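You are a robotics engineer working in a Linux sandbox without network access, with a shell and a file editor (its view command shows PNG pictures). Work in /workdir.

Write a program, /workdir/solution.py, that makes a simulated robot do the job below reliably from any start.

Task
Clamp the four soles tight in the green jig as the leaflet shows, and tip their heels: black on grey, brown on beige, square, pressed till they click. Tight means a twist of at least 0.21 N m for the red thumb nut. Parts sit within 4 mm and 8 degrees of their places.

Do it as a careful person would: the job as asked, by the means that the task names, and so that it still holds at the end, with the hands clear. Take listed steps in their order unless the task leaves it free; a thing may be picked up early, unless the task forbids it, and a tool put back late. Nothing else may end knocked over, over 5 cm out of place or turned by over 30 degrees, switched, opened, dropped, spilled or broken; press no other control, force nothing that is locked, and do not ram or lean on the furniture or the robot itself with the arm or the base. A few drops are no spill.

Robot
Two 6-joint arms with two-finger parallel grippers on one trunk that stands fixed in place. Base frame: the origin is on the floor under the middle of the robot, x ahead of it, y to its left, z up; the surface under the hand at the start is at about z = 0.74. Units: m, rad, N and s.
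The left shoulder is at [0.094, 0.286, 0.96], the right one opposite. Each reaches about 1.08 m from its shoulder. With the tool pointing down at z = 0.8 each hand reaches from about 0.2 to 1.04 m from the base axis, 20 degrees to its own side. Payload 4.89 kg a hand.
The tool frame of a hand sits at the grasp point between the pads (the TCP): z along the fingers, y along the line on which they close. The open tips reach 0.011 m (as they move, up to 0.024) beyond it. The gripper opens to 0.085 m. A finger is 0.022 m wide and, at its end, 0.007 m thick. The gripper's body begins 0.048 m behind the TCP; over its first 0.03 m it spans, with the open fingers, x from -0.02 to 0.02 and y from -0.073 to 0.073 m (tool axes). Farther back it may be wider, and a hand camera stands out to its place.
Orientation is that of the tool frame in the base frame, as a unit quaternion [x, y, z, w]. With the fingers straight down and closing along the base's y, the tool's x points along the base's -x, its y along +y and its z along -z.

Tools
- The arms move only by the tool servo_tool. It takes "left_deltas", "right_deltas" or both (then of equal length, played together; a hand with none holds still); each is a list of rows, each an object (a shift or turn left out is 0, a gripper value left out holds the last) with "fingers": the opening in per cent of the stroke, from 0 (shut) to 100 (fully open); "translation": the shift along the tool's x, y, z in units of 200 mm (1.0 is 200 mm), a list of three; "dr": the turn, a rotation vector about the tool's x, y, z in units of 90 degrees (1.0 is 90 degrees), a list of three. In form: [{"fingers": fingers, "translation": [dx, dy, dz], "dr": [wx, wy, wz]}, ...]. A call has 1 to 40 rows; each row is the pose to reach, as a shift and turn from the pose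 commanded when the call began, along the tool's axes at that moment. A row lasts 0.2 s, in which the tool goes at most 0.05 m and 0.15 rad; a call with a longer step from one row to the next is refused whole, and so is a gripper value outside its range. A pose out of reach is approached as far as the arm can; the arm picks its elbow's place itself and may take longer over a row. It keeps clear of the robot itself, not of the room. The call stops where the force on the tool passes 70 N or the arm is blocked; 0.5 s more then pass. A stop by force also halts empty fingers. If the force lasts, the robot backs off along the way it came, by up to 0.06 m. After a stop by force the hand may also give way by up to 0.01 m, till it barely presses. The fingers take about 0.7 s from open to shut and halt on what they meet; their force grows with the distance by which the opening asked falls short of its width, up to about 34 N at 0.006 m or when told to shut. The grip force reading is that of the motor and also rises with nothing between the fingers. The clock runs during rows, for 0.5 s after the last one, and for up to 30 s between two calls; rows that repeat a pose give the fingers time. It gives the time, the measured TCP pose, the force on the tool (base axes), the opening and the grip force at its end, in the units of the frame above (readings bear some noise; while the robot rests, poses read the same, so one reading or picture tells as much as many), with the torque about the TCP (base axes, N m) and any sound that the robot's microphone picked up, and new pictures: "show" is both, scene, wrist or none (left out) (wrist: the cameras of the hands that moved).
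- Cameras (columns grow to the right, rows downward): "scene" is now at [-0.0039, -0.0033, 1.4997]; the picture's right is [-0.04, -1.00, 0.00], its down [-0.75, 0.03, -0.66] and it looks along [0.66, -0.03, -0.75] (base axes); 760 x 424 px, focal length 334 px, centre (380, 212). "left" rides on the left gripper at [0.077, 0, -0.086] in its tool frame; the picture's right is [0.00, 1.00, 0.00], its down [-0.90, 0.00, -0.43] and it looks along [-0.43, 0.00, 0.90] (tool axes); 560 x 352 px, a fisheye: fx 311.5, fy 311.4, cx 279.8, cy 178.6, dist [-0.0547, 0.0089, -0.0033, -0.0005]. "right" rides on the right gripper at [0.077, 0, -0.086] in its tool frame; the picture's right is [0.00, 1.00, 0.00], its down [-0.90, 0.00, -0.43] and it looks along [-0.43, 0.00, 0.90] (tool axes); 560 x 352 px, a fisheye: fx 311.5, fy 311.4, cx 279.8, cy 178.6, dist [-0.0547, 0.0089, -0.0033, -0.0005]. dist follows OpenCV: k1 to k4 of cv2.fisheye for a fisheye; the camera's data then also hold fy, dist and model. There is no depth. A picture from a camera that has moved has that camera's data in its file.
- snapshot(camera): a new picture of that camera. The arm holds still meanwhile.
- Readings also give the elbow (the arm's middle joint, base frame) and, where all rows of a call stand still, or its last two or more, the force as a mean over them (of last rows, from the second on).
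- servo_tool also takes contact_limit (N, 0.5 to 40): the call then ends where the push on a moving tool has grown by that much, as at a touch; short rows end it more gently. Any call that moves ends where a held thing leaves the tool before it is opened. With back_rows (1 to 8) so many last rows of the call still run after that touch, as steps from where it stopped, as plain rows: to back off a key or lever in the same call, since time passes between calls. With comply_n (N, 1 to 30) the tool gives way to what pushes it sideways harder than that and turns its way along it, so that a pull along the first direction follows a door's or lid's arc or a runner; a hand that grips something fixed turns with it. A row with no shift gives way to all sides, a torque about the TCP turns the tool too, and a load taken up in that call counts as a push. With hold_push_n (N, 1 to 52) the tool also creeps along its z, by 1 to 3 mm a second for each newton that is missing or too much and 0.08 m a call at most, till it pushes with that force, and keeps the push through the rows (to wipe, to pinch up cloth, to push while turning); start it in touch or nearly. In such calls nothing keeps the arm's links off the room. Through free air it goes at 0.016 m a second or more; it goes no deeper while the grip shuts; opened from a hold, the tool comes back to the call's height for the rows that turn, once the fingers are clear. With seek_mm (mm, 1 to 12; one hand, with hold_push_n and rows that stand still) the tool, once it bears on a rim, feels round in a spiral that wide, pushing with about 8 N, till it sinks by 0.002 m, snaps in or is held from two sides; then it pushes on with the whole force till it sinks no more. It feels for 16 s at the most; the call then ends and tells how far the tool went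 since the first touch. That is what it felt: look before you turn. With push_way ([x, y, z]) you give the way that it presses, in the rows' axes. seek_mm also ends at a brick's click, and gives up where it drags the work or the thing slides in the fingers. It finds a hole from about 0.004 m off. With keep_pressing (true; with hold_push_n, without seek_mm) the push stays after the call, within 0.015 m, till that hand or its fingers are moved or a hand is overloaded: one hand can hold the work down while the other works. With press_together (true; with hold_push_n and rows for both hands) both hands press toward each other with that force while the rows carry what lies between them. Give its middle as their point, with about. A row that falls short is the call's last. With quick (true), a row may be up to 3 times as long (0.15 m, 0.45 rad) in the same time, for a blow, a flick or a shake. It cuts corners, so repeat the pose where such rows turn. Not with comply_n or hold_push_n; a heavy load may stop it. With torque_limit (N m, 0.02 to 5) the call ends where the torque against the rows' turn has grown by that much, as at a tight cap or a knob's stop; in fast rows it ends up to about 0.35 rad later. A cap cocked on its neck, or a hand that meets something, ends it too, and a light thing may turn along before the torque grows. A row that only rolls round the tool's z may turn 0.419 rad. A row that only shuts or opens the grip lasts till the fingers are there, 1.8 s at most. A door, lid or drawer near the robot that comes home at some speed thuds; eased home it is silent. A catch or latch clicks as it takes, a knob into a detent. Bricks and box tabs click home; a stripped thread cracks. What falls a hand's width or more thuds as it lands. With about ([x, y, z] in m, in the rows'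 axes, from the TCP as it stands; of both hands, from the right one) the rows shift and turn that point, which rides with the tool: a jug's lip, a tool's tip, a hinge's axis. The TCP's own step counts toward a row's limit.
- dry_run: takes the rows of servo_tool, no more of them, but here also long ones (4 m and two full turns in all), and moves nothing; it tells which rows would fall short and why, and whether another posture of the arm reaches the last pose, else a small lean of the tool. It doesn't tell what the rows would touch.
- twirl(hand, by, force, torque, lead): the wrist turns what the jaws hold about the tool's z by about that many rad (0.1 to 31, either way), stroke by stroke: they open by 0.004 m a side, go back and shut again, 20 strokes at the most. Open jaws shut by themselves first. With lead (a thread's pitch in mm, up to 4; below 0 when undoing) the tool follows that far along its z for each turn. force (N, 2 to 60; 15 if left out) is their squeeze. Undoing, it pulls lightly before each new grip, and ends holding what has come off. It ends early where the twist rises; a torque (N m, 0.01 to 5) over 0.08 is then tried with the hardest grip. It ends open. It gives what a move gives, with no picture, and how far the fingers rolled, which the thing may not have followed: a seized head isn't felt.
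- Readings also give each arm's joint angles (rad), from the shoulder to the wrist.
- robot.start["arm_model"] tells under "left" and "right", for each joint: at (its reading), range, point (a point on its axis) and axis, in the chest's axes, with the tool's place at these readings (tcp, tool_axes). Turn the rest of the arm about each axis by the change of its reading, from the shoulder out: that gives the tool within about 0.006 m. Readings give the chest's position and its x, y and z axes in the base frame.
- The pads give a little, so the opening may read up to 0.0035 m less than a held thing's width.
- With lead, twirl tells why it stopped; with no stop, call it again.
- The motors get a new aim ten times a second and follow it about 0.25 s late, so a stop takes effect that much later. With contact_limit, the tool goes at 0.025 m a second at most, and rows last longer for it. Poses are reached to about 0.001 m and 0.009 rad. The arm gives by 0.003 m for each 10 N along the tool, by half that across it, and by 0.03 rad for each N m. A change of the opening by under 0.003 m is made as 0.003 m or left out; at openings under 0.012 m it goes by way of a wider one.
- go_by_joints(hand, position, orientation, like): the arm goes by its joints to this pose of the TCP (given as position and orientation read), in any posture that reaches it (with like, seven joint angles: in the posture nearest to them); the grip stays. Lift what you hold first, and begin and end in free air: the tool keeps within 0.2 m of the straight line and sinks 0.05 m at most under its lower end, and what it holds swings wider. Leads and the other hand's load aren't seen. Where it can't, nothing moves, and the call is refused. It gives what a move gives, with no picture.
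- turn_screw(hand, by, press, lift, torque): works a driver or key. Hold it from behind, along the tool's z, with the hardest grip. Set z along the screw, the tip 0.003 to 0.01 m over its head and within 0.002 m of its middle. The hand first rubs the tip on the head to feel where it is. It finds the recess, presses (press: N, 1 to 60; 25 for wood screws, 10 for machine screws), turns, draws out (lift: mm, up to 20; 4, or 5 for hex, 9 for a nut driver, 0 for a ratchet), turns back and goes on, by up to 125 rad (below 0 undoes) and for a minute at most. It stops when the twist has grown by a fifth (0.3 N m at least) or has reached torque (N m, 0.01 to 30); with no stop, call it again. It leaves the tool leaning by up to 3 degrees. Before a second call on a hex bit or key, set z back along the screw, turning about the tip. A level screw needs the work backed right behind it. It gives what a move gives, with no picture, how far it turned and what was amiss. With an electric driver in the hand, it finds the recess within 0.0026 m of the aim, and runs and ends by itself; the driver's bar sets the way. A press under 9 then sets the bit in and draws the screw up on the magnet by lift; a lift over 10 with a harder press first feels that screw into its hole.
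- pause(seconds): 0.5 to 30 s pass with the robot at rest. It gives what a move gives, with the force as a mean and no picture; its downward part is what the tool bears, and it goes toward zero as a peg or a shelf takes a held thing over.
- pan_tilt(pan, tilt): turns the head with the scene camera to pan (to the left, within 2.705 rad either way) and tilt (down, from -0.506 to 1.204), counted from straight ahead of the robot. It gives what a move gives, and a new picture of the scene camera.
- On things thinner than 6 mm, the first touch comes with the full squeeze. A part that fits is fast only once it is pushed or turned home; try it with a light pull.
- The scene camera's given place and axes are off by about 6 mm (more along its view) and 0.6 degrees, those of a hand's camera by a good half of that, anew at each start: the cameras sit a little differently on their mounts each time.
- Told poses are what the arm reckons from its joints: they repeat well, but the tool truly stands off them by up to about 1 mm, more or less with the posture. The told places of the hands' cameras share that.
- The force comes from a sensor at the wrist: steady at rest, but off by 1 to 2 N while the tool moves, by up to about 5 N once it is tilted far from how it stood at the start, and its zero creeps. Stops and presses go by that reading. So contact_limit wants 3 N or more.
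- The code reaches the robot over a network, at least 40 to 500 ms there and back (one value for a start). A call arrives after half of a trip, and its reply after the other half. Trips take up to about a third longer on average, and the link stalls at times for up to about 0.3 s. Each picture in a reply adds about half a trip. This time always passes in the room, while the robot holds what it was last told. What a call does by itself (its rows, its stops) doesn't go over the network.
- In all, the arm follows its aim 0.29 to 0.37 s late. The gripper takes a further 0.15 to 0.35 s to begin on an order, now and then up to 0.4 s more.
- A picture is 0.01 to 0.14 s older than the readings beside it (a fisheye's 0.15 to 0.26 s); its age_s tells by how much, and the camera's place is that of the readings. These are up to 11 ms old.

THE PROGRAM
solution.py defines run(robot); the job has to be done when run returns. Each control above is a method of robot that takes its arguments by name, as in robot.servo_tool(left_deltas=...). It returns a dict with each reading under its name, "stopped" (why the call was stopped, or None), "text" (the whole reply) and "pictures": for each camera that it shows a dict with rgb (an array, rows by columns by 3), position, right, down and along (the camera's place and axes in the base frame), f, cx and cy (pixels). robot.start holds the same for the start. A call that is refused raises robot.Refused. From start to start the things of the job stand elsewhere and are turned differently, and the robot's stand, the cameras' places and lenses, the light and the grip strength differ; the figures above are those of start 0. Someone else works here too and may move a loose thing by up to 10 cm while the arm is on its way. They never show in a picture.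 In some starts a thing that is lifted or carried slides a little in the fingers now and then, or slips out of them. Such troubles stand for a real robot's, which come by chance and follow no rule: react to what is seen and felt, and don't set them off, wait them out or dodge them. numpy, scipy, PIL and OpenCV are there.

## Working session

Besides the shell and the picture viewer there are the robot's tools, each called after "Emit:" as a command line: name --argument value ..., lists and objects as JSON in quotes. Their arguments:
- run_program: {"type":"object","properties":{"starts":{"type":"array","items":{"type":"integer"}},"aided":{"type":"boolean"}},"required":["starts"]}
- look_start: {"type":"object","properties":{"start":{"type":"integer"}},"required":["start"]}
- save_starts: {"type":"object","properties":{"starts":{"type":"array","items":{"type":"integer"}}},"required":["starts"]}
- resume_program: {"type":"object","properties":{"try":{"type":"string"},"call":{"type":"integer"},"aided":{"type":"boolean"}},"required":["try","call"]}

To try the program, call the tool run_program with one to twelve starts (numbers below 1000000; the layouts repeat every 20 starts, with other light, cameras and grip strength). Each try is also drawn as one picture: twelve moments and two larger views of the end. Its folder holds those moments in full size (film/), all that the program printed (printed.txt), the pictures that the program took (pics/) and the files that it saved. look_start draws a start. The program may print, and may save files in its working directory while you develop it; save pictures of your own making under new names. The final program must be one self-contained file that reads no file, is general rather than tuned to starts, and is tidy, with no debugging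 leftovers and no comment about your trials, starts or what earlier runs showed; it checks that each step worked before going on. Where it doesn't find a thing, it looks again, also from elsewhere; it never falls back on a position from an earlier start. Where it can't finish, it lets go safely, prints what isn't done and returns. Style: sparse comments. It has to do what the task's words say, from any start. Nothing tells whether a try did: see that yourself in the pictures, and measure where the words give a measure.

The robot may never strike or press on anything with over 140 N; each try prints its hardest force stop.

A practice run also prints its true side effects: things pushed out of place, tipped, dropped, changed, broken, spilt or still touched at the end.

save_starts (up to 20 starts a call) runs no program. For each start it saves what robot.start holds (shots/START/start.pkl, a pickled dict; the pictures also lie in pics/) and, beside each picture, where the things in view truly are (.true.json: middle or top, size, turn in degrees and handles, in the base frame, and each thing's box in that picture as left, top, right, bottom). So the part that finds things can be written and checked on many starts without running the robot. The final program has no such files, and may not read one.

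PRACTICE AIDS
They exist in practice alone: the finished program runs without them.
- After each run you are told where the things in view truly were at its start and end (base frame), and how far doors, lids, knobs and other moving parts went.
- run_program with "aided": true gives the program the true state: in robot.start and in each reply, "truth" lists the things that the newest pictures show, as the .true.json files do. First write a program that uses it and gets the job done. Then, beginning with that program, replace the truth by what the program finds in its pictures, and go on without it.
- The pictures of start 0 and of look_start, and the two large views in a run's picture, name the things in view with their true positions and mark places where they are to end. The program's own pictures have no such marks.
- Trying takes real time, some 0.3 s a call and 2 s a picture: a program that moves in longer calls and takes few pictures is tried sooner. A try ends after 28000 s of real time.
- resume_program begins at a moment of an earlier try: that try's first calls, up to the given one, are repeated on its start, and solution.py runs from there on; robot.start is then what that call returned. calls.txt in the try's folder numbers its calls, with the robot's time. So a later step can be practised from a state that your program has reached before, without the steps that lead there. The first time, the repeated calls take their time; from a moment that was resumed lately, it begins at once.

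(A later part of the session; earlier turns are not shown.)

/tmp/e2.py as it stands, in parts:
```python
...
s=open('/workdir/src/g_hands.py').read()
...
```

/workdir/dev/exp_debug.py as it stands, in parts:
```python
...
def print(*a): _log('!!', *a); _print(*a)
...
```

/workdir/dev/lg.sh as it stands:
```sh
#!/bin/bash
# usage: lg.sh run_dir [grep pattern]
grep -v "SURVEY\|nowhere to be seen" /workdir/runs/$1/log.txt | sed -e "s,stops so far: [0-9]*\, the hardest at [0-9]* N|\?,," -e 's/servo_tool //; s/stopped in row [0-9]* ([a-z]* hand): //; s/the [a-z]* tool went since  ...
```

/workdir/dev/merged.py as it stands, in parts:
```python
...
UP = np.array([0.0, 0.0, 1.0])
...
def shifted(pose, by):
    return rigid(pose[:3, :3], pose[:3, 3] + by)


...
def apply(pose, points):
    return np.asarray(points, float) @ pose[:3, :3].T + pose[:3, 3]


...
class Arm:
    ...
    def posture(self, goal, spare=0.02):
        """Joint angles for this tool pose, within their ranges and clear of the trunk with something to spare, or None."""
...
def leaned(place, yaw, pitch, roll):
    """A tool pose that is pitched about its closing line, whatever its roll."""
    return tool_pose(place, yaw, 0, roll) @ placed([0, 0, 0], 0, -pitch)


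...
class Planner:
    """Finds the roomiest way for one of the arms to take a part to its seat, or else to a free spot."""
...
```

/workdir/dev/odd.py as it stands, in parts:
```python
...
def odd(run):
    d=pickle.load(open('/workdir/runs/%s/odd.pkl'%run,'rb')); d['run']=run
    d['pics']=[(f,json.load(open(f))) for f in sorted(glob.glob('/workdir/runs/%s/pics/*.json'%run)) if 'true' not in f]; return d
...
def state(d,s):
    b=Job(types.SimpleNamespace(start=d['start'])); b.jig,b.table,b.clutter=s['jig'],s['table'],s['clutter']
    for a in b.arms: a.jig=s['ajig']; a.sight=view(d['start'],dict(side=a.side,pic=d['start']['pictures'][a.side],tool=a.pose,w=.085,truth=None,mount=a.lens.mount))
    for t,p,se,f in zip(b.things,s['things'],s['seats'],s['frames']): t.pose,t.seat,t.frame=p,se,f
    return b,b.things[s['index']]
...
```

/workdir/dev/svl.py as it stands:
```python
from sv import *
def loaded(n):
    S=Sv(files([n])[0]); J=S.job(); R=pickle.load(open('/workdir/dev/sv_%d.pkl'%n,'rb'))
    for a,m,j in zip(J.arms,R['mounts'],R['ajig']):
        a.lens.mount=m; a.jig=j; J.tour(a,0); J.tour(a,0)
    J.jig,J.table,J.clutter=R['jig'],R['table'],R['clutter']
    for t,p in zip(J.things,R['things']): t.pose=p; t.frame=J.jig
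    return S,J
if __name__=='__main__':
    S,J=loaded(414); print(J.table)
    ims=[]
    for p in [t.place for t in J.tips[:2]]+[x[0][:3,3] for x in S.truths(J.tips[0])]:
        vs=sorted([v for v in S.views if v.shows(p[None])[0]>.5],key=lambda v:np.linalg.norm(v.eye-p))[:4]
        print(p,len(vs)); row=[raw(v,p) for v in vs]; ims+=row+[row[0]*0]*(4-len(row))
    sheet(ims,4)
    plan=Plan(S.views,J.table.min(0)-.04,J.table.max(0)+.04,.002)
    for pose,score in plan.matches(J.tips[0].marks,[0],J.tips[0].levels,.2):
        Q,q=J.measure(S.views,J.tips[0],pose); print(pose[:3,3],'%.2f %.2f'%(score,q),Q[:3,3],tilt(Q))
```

Emit:
run_program --starts '[560,563,565,566,570,571,577,579]' --aided true

```text
start 560: the program ran to its end; ended at 1680 s after 446 calls; force stops 0; side effects: none; picture: runs/040_start560/film.png
truly, at the start (base frame, m): left grey sandal sole middle [0.618, 0.263, 0.763], turned -178.0 degrees; right grey sandal sole middle [0.618, -0.263, 0.763], turned 179.0 degrees; left beige sandal sole middle [0.618, 0.369, 0.763], turned 179.0 degrees; right beige sandal sole middle [0.561, -0.402, 0.763], turned 180.0 degrees; clamp bar middle [0.792, 0.123, 0.747], turned 90.0 degrees; red thumb nut middle [0.814, 0.35, 0.749], turned -23.0 degrees; red thumb nut middle [0.628, 0.453, 0.749], turned 167.0 degrees; black peg tip middle [0.806, -0.231, 0.748], turned 64.0 degrees; black peg tip middle [0.862, -0.427, 0.748], turned -114.0 degrees; brown peg tip middle [0.904, -0.268, 0.748], turned -102.0 degrees; brown peg tip middle [0.571, -0.046, 0.76], turned 11.0 degrees; water coupling middle [0.645, 0.525, 0.772], turned 90.0 degrees; seat core middle [0.55, 0.525, 0.748], turned -90.0 degrees; copper sprue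 bush middle [0.7, 0.525, 0.762], turned -90.0 degrees; drilled holder middle [0.705, 0.525, 0.753], turned -90.0 degrees; cavity block middle [0.55, 0.602, 0.766], turned -90.0 degrees
truly, at the end (base frame, m): left grey sandal sole middle [0.618, 0.144, 0.775], turned -180.0 degrees; right grey sandal sole middle [0.618, 0.047, 0.775], turned -180.0 degrees; left beige sandal sole middle [0.619, -0.047, 0.775], turned -180.0 degrees; right beige sandal sole middle [0.619, -0.144, 0.775], turned 180.0 degrees; clamp bar middle [0.658, 0.0, 0.773], turned 90.0 degrees; red thumb nut middle [0.658, 0.095, 0.789], turned -89.0 degrees; red thumb nut middle [0.658, -0.095, 0.789], turned 119.0 degrees; black peg tip middle [0.724, 0.049, 0.794], turned 89.0 degrees; black peg tip middle [0.723, 0.143, 0.794], turned 1.0 degrees; brown peg tip middle [0.725, -0.143, 0.794], turned -89.0 degrees; brown peg tip middle [0.725, -0.047, 0.794], turned 1.0 degrees; cavity block middle [0.55, 0.602, 0.766], turned -90.0 degrees; brass thumb nut middle [0.53, 0.69, 0.749], turned 90.0 degrees; seat core middle [0.55, 0.525, 0.748], turned -90.0 degrees; core pin middle [0.53, 0.765, 0.758], turned -90.0 degrees; water coupling middle [0.645, 0.525, 0.772], turned 90.0 degrees
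Trying to put the red nut in its place: the red nut slipped out.
Trying to set a black tip on the left grey sole: the black tip slipped out.
Trying to set a brown tip on the left beige sole: the brown tip slipped out.
Trying to set a brown tip on the right beige sole: the brown tip slipped out.
The soles are clamped and the heels are tipped.

start 563: the program ran to its end; ended at 2429 s after 671 calls; force stops 0; side effects: none; picture: runs/040_start563/film.png
truly, at the start (base frame, m): left grey sandal sole middle [0.631, 0.213, 0.763], turned -180.0 degrees; right grey sandal sole middle [0.641, -0.312, 0.763], turned 180.0 degrees; left beige sandal sole middle [0.639, 0.343, 0.763], turned 172.0 degrees; right beige sandal sole middle [0.569, -0.444, 0.763], turned 175.0 degrees; clamp bar middle [0.791, -0.04, 0.747], turned -89.0 degrees; red thumb nut middle [0.952, 0.238, 0.749], turned 81.0 degrees; red thumb nut middle [0.829, 0.229, 0.749], turned 104.0 degrees; black peg tip middle [0.602, -0.157, 0.76], turned 102.0 degrees; black peg tip middle [0.869, -0.347, 0.748], turned 81.0 degrees; brown peg tip middle [0.772, -0.398, 0.748], turned 6.0 degrees; brown peg tip middle [0.887, -0.459, 0.748], turned 27.0 degrees; water coupling middle [0.645, 0.475, 0.772], turned 90.0 degrees; seat core middle [0.55, 0.475, 0.748], turned -90.0 degrees; copper sprue bush middle [0.7, 0.475, 0.762], turned -90.0 degrees; guide pillar middle [0.765, 0.475, 0.792], turned -90.0 degrees; drilled holder middle [0.705, 0.475, 0.753], turned -90.0 degrees
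truly, at the end (base frame, m): left grey sandal sole middle [0.619, 0.093, 0.775], turned -180.0 degrees; right grey sandal sole middle [0.618, -0.004, 0.775], turned 180.0 degrees; left beige sandal sole middle [0.618, -0.097, 0.775], turned 180.0 degrees; right beige sandal sole middle [0.619, -0.193, 0.775], turned -180.0 degrees; clamp bar middle [0.658, -0.05, 0.773], turned -90.0 degrees; red thumb nut middle [0.658, -0.145, 0.789], turned -16.0 degrees; red thumb nut middle [0.658, 0.045, 0.789], turned 123.0 degrees; black peg tip middle [0.724, -0.003, 0.795], turned 90.0 degrees; black peg tip middle [0.725, 0.092, 0.794], turned 178.0 degrees; brown peg tip middle [0.725, -0.192, 0.794], turned 89.0 degrees; brown peg tip middle [0.723, -0.098, 0.794], turned 1.0 degrees; cavity block middle [0.55, 0.552, 0.766], turned -90.0 degrees; brass thumb nut middle [0.53, 0.64, 0.749], turned 90.0 degrees; core pin middle [0.53, 0.715, 0.758], turned -90.0 degrees; seat core middle [0.55, 0.475, 0.748], turned -90.0 degrees; cavity block middle [0.65, 0.552, 0.766], turned 90.0 degrees
Trying to put the red nut in its place: the red nut slipped out.
Trying to put the red nut in its place: the red nut slipped out.
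Trying to set a black tip on the left grey sole: the black tip slipped out.
Trying to set a black tip on the right grey sole: the black tip slipped out.
Trying to set a brown tip on the left beige sole: the brown tip slipped out.
Trying to set a brown tip on the left beige sole: the brown tip slipped out.
Trying to set a brown tip on the left beige sole: the fingers met something above the brown tip.
Trying to set a brown tip on the right beige sole: the brown tip slipped out.
Trying to set a brown tip on the right beige sole: the brown tip slipped out.
The soles are clamped and the heels are tipped.

start 565: the program ran to its end; ended at 2146 s after 553 calls; force stops 1, the hardest at 78 N; side effects: none; picture: runs/040_start565/film.png
truly, at the start (base frame, m): left grey sandal sole middle [0.618, 0.363, 0.763], turned -178.0 degrees; right grey sandal sole middle [0.595, -0.167, 0.763], turned 175.0 degrees; left beige sandal sole middle [0.548, 0.494, 0.763], turned -179.0 degrees; right beige sandal sole middle [0.606, -0.32, 0.763], turned 20.0 degrees; clamp bar middle [0.806, 0.137, 0.747], turned -91.0 degrees; red thumb nut middle [0.947, 0.369, 0.749], turned -80.0 degrees; red thumb nut middle [0.79, 0.406, 0.749], turned 94.0 degrees; black peg tip middle [0.605, -0.004, 0.76], turned -104.0 degrees; black peg tip middle [0.833, -0.154, 0.748], turned -100.0 degrees; brown peg tip middle [0.704, 0.012, 0.76], turned -128.0 degrees; brown peg tip middle [0.772, 0.008, 0.748], turned 123.0 degrees; tip holder middle [0.802, -0.179, 0.753], turned -90.0 degrees; seat core middle [0.55, 0.625, 0.748], turned -90.0 degrees; water coupling middle [0.645, 0.625, 0.772], turned 90.0 degrees
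truly, at the end (base frame, m): left grey sandal sole middle [0.618, 0.243, 0.775], turned 180.0 degrees; right grey sandal sole middle [0.618, 0.147, 0.775], turned -180.0 degrees; left beige sandal sole middle [0.618, 0.053, 0.775], turned -180.0 degrees; right beige sandal sole middle [0.618, -0.043, 0.775], turned -180.0 degrees; clamp bar middle [0.658, 0.099, 0.773], turned -90.0 degrees; red thumb nut middle [0.658, 0.005, 0.789], turned -93.0 degrees; red thumb nut middle [0.658, 0.195, 0.789], turned 71.0 degrees; black peg tip middle [0.723, 0.148, 0.795], turned -90.0 degrees; black peg tip middle [0.724, 0.242, 0.794], turned 93.0 degrees; brown peg tip middle [0.724, 0.052, 0.794], turned -1.0 degrees; brown peg tip middle [0.723, -0.042, 0.794], turned -179.0 degrees; seat core middle [0.55, 0.625, 0.748], turned -90.0 degrees; cavity block middle [0.55, 0.702, 0.766], turned -90.0 degrees; water coupling middle [0.645, 0.625, 0.772], turned 90.0 degrees; brass thumb nut middle [0.53, 0.79, 0.749], turned 90.0 degrees; cavity block middle [0.65, 0.702, 0.766], turned 90.0 degrees
Trying to put the red nut in its place: the red nut slipped out.
Trying to put the red nut in its place: the red nut slipped out.
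Trying to set a black tip on the left grey sole: the black tip slipped out.
Trying to set a brown tip on the left beige sole: the brown tip slipped out.
Trying to set a brown tip on the right beige sole: the brown tip slipped out.
The soles are clamped and the heels are tipped.

start 566: the program ran to its end; ended at 1845 s after 508 calls; force stops 0; side effects: none; picture: runs/040_start566/film.png
truly, at the start (base frame, m): left grey sandal sole middle [0.571, 0.26, 0.763], turned -179.0 degrees; right grey sandal sole middle [0.668, -0.263, 0.763], turned 179.0 degrees; left beige sandal sole middle [0.665, 0.368, 0.763], turned 179.0 degrees; right beige sandal sole middle [0.666, -0.372, 0.763], turned 179.0 degrees; clamp bar middle [0.85, 0.0, 0.747], turned -90.0 degrees; red thumb nut middle [0.651, 0.457, 0.749], turned 31.0 degrees; red thumb nut middle [0.883, 0.402, 0.749], turned 120.0 degrees; black peg tip middle [0.713, -0.073, 0.76], turned 75.0 degrees; black peg tip middle [0.854, -0.2, 0.748], turned 110.0 degrees; brown peg tip middle [0.776, 0.143, 0.76], turned 66.0 degrees; brown peg tip middle [0.634, -0.445, 0.748], turned -79.0 degrees; seat core middle [0.6, 0.525, 0.748], turned -90.0 degrees
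truly, at the end (base frame, m): left grey sandal sole middle [0.668, 0.144, 0.775], turned 180.0 degrees; right grey sandal sole middle [0.669, 0.047, 0.775], turned -180.0 degrees; left beige sandal sole middle [0.669, -0.046, 0.775], turned 180.0 degrees; right beige sandal sole middle [0.669, -0.144, 0.775], turned -180.0 degrees; clamp bar middle [0.707, 0.0, 0.773], turned -90.0 degrees; red thumb nut middle [0.708, -0.095, 0.789], turned -170.0 degrees; red thumb nut middle [0.708, 0.095, 0.789], turned 50.0 degrees; black peg tip middle [0.774, 0.142, 0.794], turned 0.0 degrees; black peg tip middle [0.775, 0.048, 0.794], turned 90.0 degrees; brown peg tip middle [0.775, -0.143, 0.794], turned 90.0 degrees; brown peg tip middle [0.775, -0.048, 0.795], turned -90.0 degrees; cavity block middle [0.6, 0.602, 0.766], turned -90.0 degrees; brass thumb nut middle [0.58, 0.69, 0.749], turned 90.0 degrees; seat core middle [0.6, 0.525, 0.748], turned -90.0 degrees; core pin middle [0.58, 0.765, 0.758], turned -90.0 degrees; water coupling middle [0.695, 0.525, 0.772], turned 90.0 degrees
Trying to put the left beige sole in its place: the left beige sole wasn't caught.
Trying to put the red nut in its place: the red nut slipped out.
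Trying to put the red nut in its place: the red nut is gone.
Trying to set a brown tip on the right beige sole: the brown tip slipped out.
The soles are clamped and the heels are tipped.

start 570: the program ran to its end; ended at 2366 s after 617 calls; force stops 0; side effects: none; picture: runs/040_start570/film.png
truly, at the start (base frame, m): left grey sandal sole middle [0.618, 0.213, 0.763], turned -178.0 degrees; right grey sandal sole middle [0.636, -0.336, 0.763], turned 178.0 degrees; left beige sandal sole middle [0.618, 0.319, 0.763], turned 179.0 degrees; right beige sandal sole middle [0.556, -0.462, 0.763], turned 170.0 degrees; clamp bar middle [0.806, -0.046, 0.747], turned -89.0 degrees; red thumb nut middle [0.65, 0.41, 0.749], turned 24.0 degrees; red thumb nut middle [0.834, 0.276, 0.749], turned -54.0 degrees; black peg tip middle [0.772, -0.215, 0.748], turned 52.0 degrees; black peg tip middle [0.875, -0.389, 0.748], turned 127.0 degrees; brown peg tip middle [0.856, -0.461, 0.748], turned -115.0 degrees; brown peg tip middle [0.814, -0.183, 0.762], turned -178.0 degrees; tip holder middle [0.805, -0.365, 0.753], turned -90.0 degrees; water coupling middle [0.645, 0.475, 0.772], turned 90.0 degrees; tipping leaflet middle [0.937, -0.05, 0.873], turned -90.0 degrees; seat core middle [0.55, 0.475, 0.748], turned -90.0 degrees
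truly, at the end (base frame, m): left grey sandal sole middle [0.619, 0.093, 0.775], turned 180.0 degrees; right grey sandal sole middle [0.618, -0.004, 0.775], turned -179.0 degrees; left beige sandal sole middle [0.619, -0.095, 0.775], turned 180.0 degrees; right beige sandal sole middle [0.619, -0.194, 0.775], turned -180.0 degrees; clamp bar middle [0.658, -0.049, 0.773], turned -90.0 degrees; red thumb nut middle [0.658, -0.145, 0.789], turned 71.0 degrees; red thumb nut middle [0.658, 0.045, 0.789], turned -59.0 degrees; black peg tip middle [0.724, -0.001, 0.794], turned 91.0 degrees; black peg tip middle [0.725, 0.092, 0.794], turned 90.0 degrees; brown peg tip middle [0.725, -0.097, 0.795], turned -90.0 degrees; brown peg tip middle [0.725, -0.192, 0.794], turned -180.0 degrees; cavity block middle [0.55, 0.552, 0.766], turned -90.0 degrees; brass thumb nut middle [0.53, 0.64, 0.749], turned 90.0 degrees; core pin middle [0.53, 0.715, 0.758], turned -90.0 degrees; seat core middle [0.55, 0.475, 0.748], turned -90.0 degrees; cavity block middle [0.65, 0.552, 0.766], turned 90.0 degrees
Trying to put the left grey sole in its place: the fingers met something above the left grey sole.
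Trying to put the red nut in its place: the red nut slipped out.
Trying to put the red nut in its place: the red nut slipped out.
Trying to move the red nut aside: the red nut wasn't caught.
Trying to set a brown tip on the left beige sole: the brown tip slipped out.
The soles are clamped and the heels are tipped.

start 571: the program ran to its end; ended at 2051 s after 530 calls; force stops 1, the hardest at 82 N; side effects: none; picture: runs/040_start571/film.png
truly, at the start (base frame, m): left grey sandal sole middle [0.701, 0.365, 0.763], turned -179.0 degrees; right grey sandal sole middle [0.696, -0.164, 0.763], turned 179.0 degrees; left beige sandal sole middle [0.74, 0.508, 0.763], turned 1.0 degrees; right beige sandal sole middle [0.718, -0.268, 0.763], turned -179.0 degrees; clamp bar middle [0.902, 0.132, 0.747], turned -92.0 degrees; red thumb nut middle [0.902, 0.4, 0.749], turned 18.0 degrees; red thumb nut middle [0.899, 0.341, 0.749], turned 84.0 degrees; black peg tip middle [0.91, 0.098, 0.762], turned 8.0 degrees; black peg tip middle [0.987, -0.242, 0.748], turned -3.0 degrees; brown peg tip middle [0.846, 0.061, 0.76], turned -127.0 degrees; brown peg tip middle [0.749, -0.344, 0.748], turned -119.0 degrees
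truly, at the end (base frame, m): left grey sandal sole middle [0.718, 0.243, 0.775], turned 180.0 degrees; right grey sandal sole middle [0.719, 0.146, 0.775], turned 180.0 degrees; left beige sandal sole middle [0.719, 0.054, 0.775], turned -180.0 degrees; right beige sandal sole middle [0.719, -0.043, 0.775], turned -180.0 degrees; clamp bar middle [0.757, 0.1, 0.773], turned -90.0 degrees; red thumb nut middle [0.758, 0.195, 0.789], turned -30.0 degrees; red thumb nut middle [0.758, 0.005, 0.789], turned -61.0 degrees; black peg tip middle [0.825, 0.147, 0.794], turned 1.0 degrees; black peg tip middle [0.823, 0.242, 0.795], turned 0.0 degrees; brown peg tip middle [0.824, -0.042, 0.794], turned -90.0 degrees; brown peg tip middle [0.825, 0.053, 0.794], turned 1.0 degrees; seat core middle [0.65, 0.625, 0.748], turned -90.0 degrees; cavity block middle [0.65, 0.702, 0.766], turned -90.0 degrees; brass thumb nut middle [0.63, 0.79, 0.749], turned 90.0 degrees; cavity block middle [0.75, 0.702, 0.766], turned 90.0 degrees; core pin middle [0.63, 0.865, 0.758], turned -90.0 degrees
Trying to put the red nut in its place: the red nut slipped out.
Trying to put the red nut in its place: the red nut slipped out.
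Trying to set a black tip on the left grey sole: the black tip slipped out.
Trying to set a brown tip on the left beige sole: the brown tip slipped out.
Trying to set a brown tip on the right beige sole: the brown tip slipped out.
The soles are clamped and the heels are tipped.

start 577: the program ran to its end; ended at 1829 s after 536 calls; force stops 0; side effects: none; picture: runs/040_start577/film.png
truly, at the start (base frame, m): left grey sandal sole middle [0.62, 0.319, 0.763], turned 179.0 degrees; right grey sandal sole middle [0.607, -0.212, 0.763], turned 179.0 degrees; left beige sandal sole middle [0.575, 0.447, 0.763], turned 176.0 degrees; right beige sandal sole middle [0.557, -0.347, 0.763], turned 179.0 degrees; clamp bar middle [0.801, 0.074, 0.747], turned -87.0 degrees; red thumb nut middle [0.782, 0.396, 0.749], turned 11.0 degrees; red thumb nut middle [0.892, 0.467, 0.749], turned -102.0 degrees; black peg tip middle [0.861, -0.394, 0.748], turned -47.0 degrees; black peg tip middle [0.854, -0.289, 0.748], turned 4.0 degrees; brown peg tip middle [0.81, -0.036, 0.762], turned -19.0 degrees; brown peg tip middle [0.599, 0.015, 0.76], turned 132.0 degrees; water coupling middle [0.645, 0.575, 0.772], turned 90.0 degrees; copper sprue bush middle [0.7, 0.575, 0.762], turned -90.0 degrees; guide pillar middle [0.765, 0.575, 0.792], turned -90.0 degrees; seat core middle [0.55, 0.575, 0.748], turned -90.0 degrees; drilled holder middle [0.705, 0.575, 0.753], turned -90.0 degrees
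truly, at the end (base frame, m): left grey sandal sole middle [0.618, 0.194, 0.775], turned -180.0 degrees; right grey sandal sole middle [0.618, 0.096, 0.775], turned 180.0 degrees; left beige sandal sole middle [0.618, 0.004, 0.775], turned 180.0 degrees; right beige sandal sole middle [0.618, -0.094, 0.775], turned 180.0 degrees; clamp bar middle [0.658, 0.05, 0.773], turned -90.0 degrees; red thumb nut middle [0.658, 0.145, 0.789], turned 151.0 degrees; red thumb nut middle [0.658, -0.045, 0.789], turned -114.0 degrees; black peg tip middle [0.723, 0.097, 0.794], turned 92.0 degrees; black peg tip middle [0.723, 0.193, 0.794], turned 179.0 degrees; brown peg tip middle [0.724, 0.003, 0.794], turned 0.0 degrees; brown peg tip middle [0.724, -0.093, 0.794], turned 90.0 degrees; cavity block middle [0.55, 0.652, 0.766], turned -90.0 degrees; seat core middle [0.55, 0.575, 0.748], turned -90.0 degrees; brass thumb nut middle [0.53, 0.74, 0.749], turned 90.0 degrees; water coupling middle [0.645, 0.575, 0.772], turned 90.0 degrees; cavity block middle [0.65, 0.652, 0.766], turned 90.0 degrees
Trying to put the red nut in its place: the red nut slipped out.
Trying to put the red nut in its place: the red nut slipped out.
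Trying to set a black tip on the left grey sole: the black tip slipped out.
Trying to set a black tip on the right grey sole: the black tip slipped out.
Trying to set a brown tip on the left beige sole: the brown tip slipped out.
Trying to set a brown tip on the right beige sole: the brown tip slipped out.
The soles are clamped and the heels are tipped.

start 579: the program ran to its end; ended at 2161 s after 589 calls; force stops 0; side effects: none; picture: runs/040_start579/film.png
truly, at the start (base frame, m): left grey sandal sole middle [0.668, 0.213, 0.763], turned -178.0 degrees; right grey sandal sole middle [0.633, -0.314, 0.763], turned 179.0 degrees; left beige sandal sole middle [0.578, 0.355, 0.763], turned -178.0 degrees; right beige sandal sole middle [0.583, -0.442, 0.763], turned -172.0 degrees; clamp bar middle [0.845, -0.008, 0.747], turned -92.0 degrees; red thumb nut middle [0.76, 0.353, 0.749], turned 29.0 degrees; red thumb nut middle [0.898, 0.248, 0.749], turned 128.0 degrees; black peg tip middle [0.732, -0.046, 0.76], turned -151.0 degrees; black peg tip middle [0.811, -0.496, 0.76], turned -62.0 degrees; brown peg tip middle [0.807, -0.341, 0.748], turned -147.0 degrees; brown peg tip middle [0.78, -0.147, 0.76], turned 60.0 degrees; tip holder middle [0.808, -0.426, 0.753], turned -97.0 degrees
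truly, at the end (base frame, m): left grey sandal sole middle [0.669, 0.094, 0.775], turned -180.0 degrees; right grey sandal sole middle [0.669, -0.004, 0.775], turned -179.0 degrees; left beige sandal sole middle [0.668, -0.097, 0.775], turned 180.0 degrees; right beige sandal sole middle [0.668, -0.194, 0.775], turned 180.0 degrees; clamp bar middle [0.708, -0.049, 0.773], turned -90.0 degrees; red thumb nut middle [0.708, -0.145, 0.789], turned -40.0 degrees; red thumb nut middle [0.708, 0.045, 0.789], turned -62.0 degrees; black peg tip middle [0.775, 0.093, 0.794], turned -180.0 degrees; black peg tip middle [0.775, -0.001, 0.794], turned -90.0 degrees; brown peg tip middle [0.774, -0.098, 0.794], turned 3.0 degrees; brass thumb nut middle [0.58, 0.64, 0.749], turned 90.0 degrees; cavity block middle [0.6, 0.552, 0.766], turned -90.0 degrees; core pin middle [0.58, 0.715, 0.758], turned -90.0 degrees; seat core middle [0.6, 0.475, 0.748], turned -90.0 degrees; cavity block middle [0.7, 0.552, 0.766], turned 90.0 degrees; copper sprue bush middle [0.75, 0.475, 0.762], turned -90.0 degrees
Trying to put the red nut in its place: the red nut slipped out.
Trying to put the red nut in its place: the red nut is gone.
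Trying to set a black tip on the right grey sole: the black tip slipped out.
Trying to set a brown tip on the left beige sole: the brown tip slipped out.
Trying to set a brown tip on the left beige sole: the brown tip wasn't caught.
The soles are clamped and the heels are tipped.
```

```bash
cd /workdir; for s in 565 571; do dev/lg.sh 040_start$s . 200 | grep -B7 -A5 "passed its limit"; echo; done; tail -n 4 runs/040_start579/log.txt | cut -c1-200; cd dev; cat > t.py <<'EOF'
from odd import *
np.set_printoptions(precision=3,suppress=True)
d=odd('037_start525'); s=min(d['shots'],key=lambda s:abs(s['views'][-1]['call']-134)); b,th=state(d,s)
print([(p,y) for p,y in Planner(b,th).spots])
for x in (.407,.457,.507):
  for arm in b.arms:
    for y in (-.2,0,.2):
      row=''
      for yaw in (1.57,-1.57):
        for r in (.75,.65,-.65,-.75):
            t=leaned([x,y,.775],yaw,0,r); away=apply(t,-.29*UP)[0]>x
            row+=' %s%s'%('A' if away else 't','+' if arm.posture(t) is not None and arm.posture(shifted(t,.08*UP)) is not None else '-')
      print(x,arm.side,y,row)
EOF
python3 t.py
```

```text
[442 1772s] {} left [0.3422 -0.0345 0.7995] F [0.7, -0.5, 0.3] w 0.0279 left hand out of reach, approached as far as the arm can: row 25 (row 25: the arm would meet the other arm; short by 0.001 m and
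[443 1774s] {} left [0.3423 -0.0338 0.7933] F [0.5, -0.7, 0.8] w 0.0279 hardest press of base, trunk or arm so far: 44 N|stops so far: 1
[444 1777s] {'cl': 5} left [0.3422 -0.034 0.7686] F [0.0, -1.2, 0.8] w 0.0279 hardest press of base, trunk or arm so far: 44 N|stops so far: 1
[445 1778s] {} left [0.3421 -0.034 0.7687] F [0.3, -0.9, 1.0] w 0.0181 hardest press of base, trunk or arm so far: 44 N|stops so far: 1
[445 1778s] held w 0.0181 off [0. 0.2 -0.4]
[446 1780s] {} left [0.3421 -0.0338 0.7839] F [0.6, -0.5, -0.4] w 0.0181 hardest press of base, trunk or arm so far: 44 N|stops so far: 1
[447 1781s] {} left [0.3423 -0.0397 0.7836] F [0.2, -0.2, 0.6] w 0.0181 left hand out of reach, approached as far as the arm can: row 1 (row 1: the arm would meet the other arm; short by 0.008 m and 0
[448 1785s] {} left [0.3923 -0.1031 0.7686] F [1.1, -1.5, 2.9] w 0.0181 hardest press of base, trunk or arm so far: 44 N|the force on the tool passed its limit at 78 N (the readings are from after the
[449 1786s] {} left [0.3921 -0.1021 0.7881] F [0.1, -1.3, 0.1] w 0.0181 hardest press of base, trunk or arm so far: 44 N|
[450 1795s] {} left [0.6138 -0.1298 0.7887] F [-0.1, -1.1, 0.8] w 0.0181 hardest press of base, trunk or arm so far: 44 N|
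[451 1802s] {} left [0.7044 0.0526 0.8345] F [0.2, -0.6, 1.6] w 0.0181 hardest press of base, trunk or arm so far: 44 N|
[452 1804s] {} left [0.7047 0.0526 0.8357] F [0.4, -1.0, 1.4] w 0.0181 hardest press of base, trunk or arm so far: 44 N|
[452 1804s] hover off [0.3 0.1 13.9] w 0.0181 

[372 1518s] saw black tip q0.70 [0.8235 0.2417 0.8006] yaw 1 tilt 0.0 moved 0.5 seat [-1. -0.5 0.2] 0.8 TRUE err [0.5 -0.3 -0.4] yaw 0.7 tilt 0
[372 1518s] PUT black tip [0.4571 -0.0003 0.7535] cpu 86
[374 1525s] saw right grey sole q0.95 [0.7193 0.1466 0.752] yaw 1 tilt 0.6 moved 0.2 seat [1. -0.8 -0.] 0.5 TRUE err [0.3 -0.6 -0.] yaw 0.6 tilt 0
[376 1532s] saw black tip q0.84 [0.457 -0.0002 0.7542] yaw -0 tilt 0.0 moved 0.7 TRUE err [-0. -0.2 0.2] yaw -0.3 tilt 0
[376 1532s] take left [0.457 -0.0002 0.7731] [-0.01 -0. -0.] 0.028 -> [0.8241 0.1476 0.8257] [0.01 0.01 -0.] 0.028 True
[380 1541s] held w 0.0179 off [0.4 0.1 -0.1]
[382 1551s] {} left [0.8058 -0.1294 0.7867] F [-1.0, -0.2, 0.4] w 0.0179 left hand out of reach, approached as far as the arm can: row 36 (row 36: joint 3 at its end (1 is at the shoulder); short by 0
[383 1554s] {} left [0.8037 0.0411 0.804] F [-0.5, -0.3, 0.0] w 0.0184 the force on the tool passed its limit at 82 N (the readings are from after the stop)
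[384 1556s] {} left [0.8033 0.0404 0.8387] F [-0.7, -0.3, 0.0] w 0.0184 
[385 1560s] {} left [0.8242 0.1471 0.8397] F [-0.6, -0.2, 1.0] w 0.0184 
[386 1561s] {} left [0.8241 0.1471 0.8397] F [-0.4, 0.0, 1.2] w 0.0184 
[387 1563s] {} left [0.8251 0.1481 0.8396] F [-0.8, -0.4, 0.8] w 0.0184 
[388 1564s] {} left [0.8251 0.148 0.8396] F [-0.8, 0.0, 0.8] w 0.0184 

[585 2148s]     servo_tool {'hold_push_n': 30} right [ 0.7738 -0.193   0.8264] F [-5.1, -1.6, 29.3] w 0.0 heard: snap
[588 2156s]   saw brown tip q0.74 [ 0.7733 -0.1931  0.8   ] yaw 89 tilt 0.0 moved 0.7 seat [-0.8 -1.3 -0.5] -0.4 TRUE err [-0.7 -0.1 -0. ] yaw -0.5 tilt 0
[589 2161s] !! The soles are clamped and the heels are tipped.
[589 2161s] END cpu 167
[(array([0.407, 0.05 , 0.74 ]), np.float64(1.5707963267948966)), (array([0.407, 0.05 , 0.74 ]), np.float64(-1.5707963267948966)), (array([ 0.407, -0.05 ,  0.74 ]), np.float64(1.5707963267948966)), (array([ 0.407, -0.05 ,  0.74 ]), np.float64(-1.5707963267948966))]
0.407 left -0.2  A+ A+ t+ t- t- t+ A+ A+
0.407 left 0  A+ A+ t+ t- t- t+ A+ A+
0.407 left 0.2  A+ A+ t+ t- t- t+ A+ A+
0.407 right -0.2  A+ A+ t+ t- t- t+ A+ A+
0.407 right 0  A+ A+ t+ t- t- t+ A+ A+
0.407 right 0.2  A+ A+ t+ t- t- t+ A+ A+
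0.457 left -0.2  A+ A+ t+ t+ t+ t+ A+ A+
0.457 left 0  A+ A+ t+ t+ t+ t+ A+ A+
0.457 left 0.2  A+ A+ t+ t+ t+ t+ A+ A+
0.457 right -0.2  A+ A+ t+ t+ t+ t+ A+ A+
0.457 right 0  A+ A+ t+ t+ t+ t+ A+ A+
0.457 right 0.2  A+ A+ t+ t+ t+ t+ A+ A+
0.507 left -0.2  A+ A+ t+ t+ t+ t+ A+ A+
0.507 left 0  A+ A+ t+ t+ t+ t+ A+ A+
0.507 left 0.2  A+ A+ t+ t+ t+ t+ A+ A+
0.507 right -0.2  A+ A+ t+ t+ t+ t+ A+ A+
0.507 right 0  A+ A+ t+ t+ t+ t+ A+ A+
0.507 right 0.2  A+ A+ t+ t+ t+ t+ A+ A+
```

```bash
cd /workdir && wc -l src/*.py && ls runs | tail -20
```

```text
  133 src/a_base.py
  282 src/a_models.py
  106 src/b_view.py
  136 src/c_fit.py
  100 src/c_search.py
  161 src/d_arm.py
   80 src/e_terrain.py
  249 src/f_bench.py
  169 src/g_hands.py
  282 src/h_job.py
 1698 total
035_start526
036_start526
037_start525
038_start532
039_start541
039_start542
039_start544
039_start547
039_start548
039_start549
039_start554
039_start556
040_start560
040_start563
040_start565
040_start566
040_start570
040_start571
040_start577
040_start579
```

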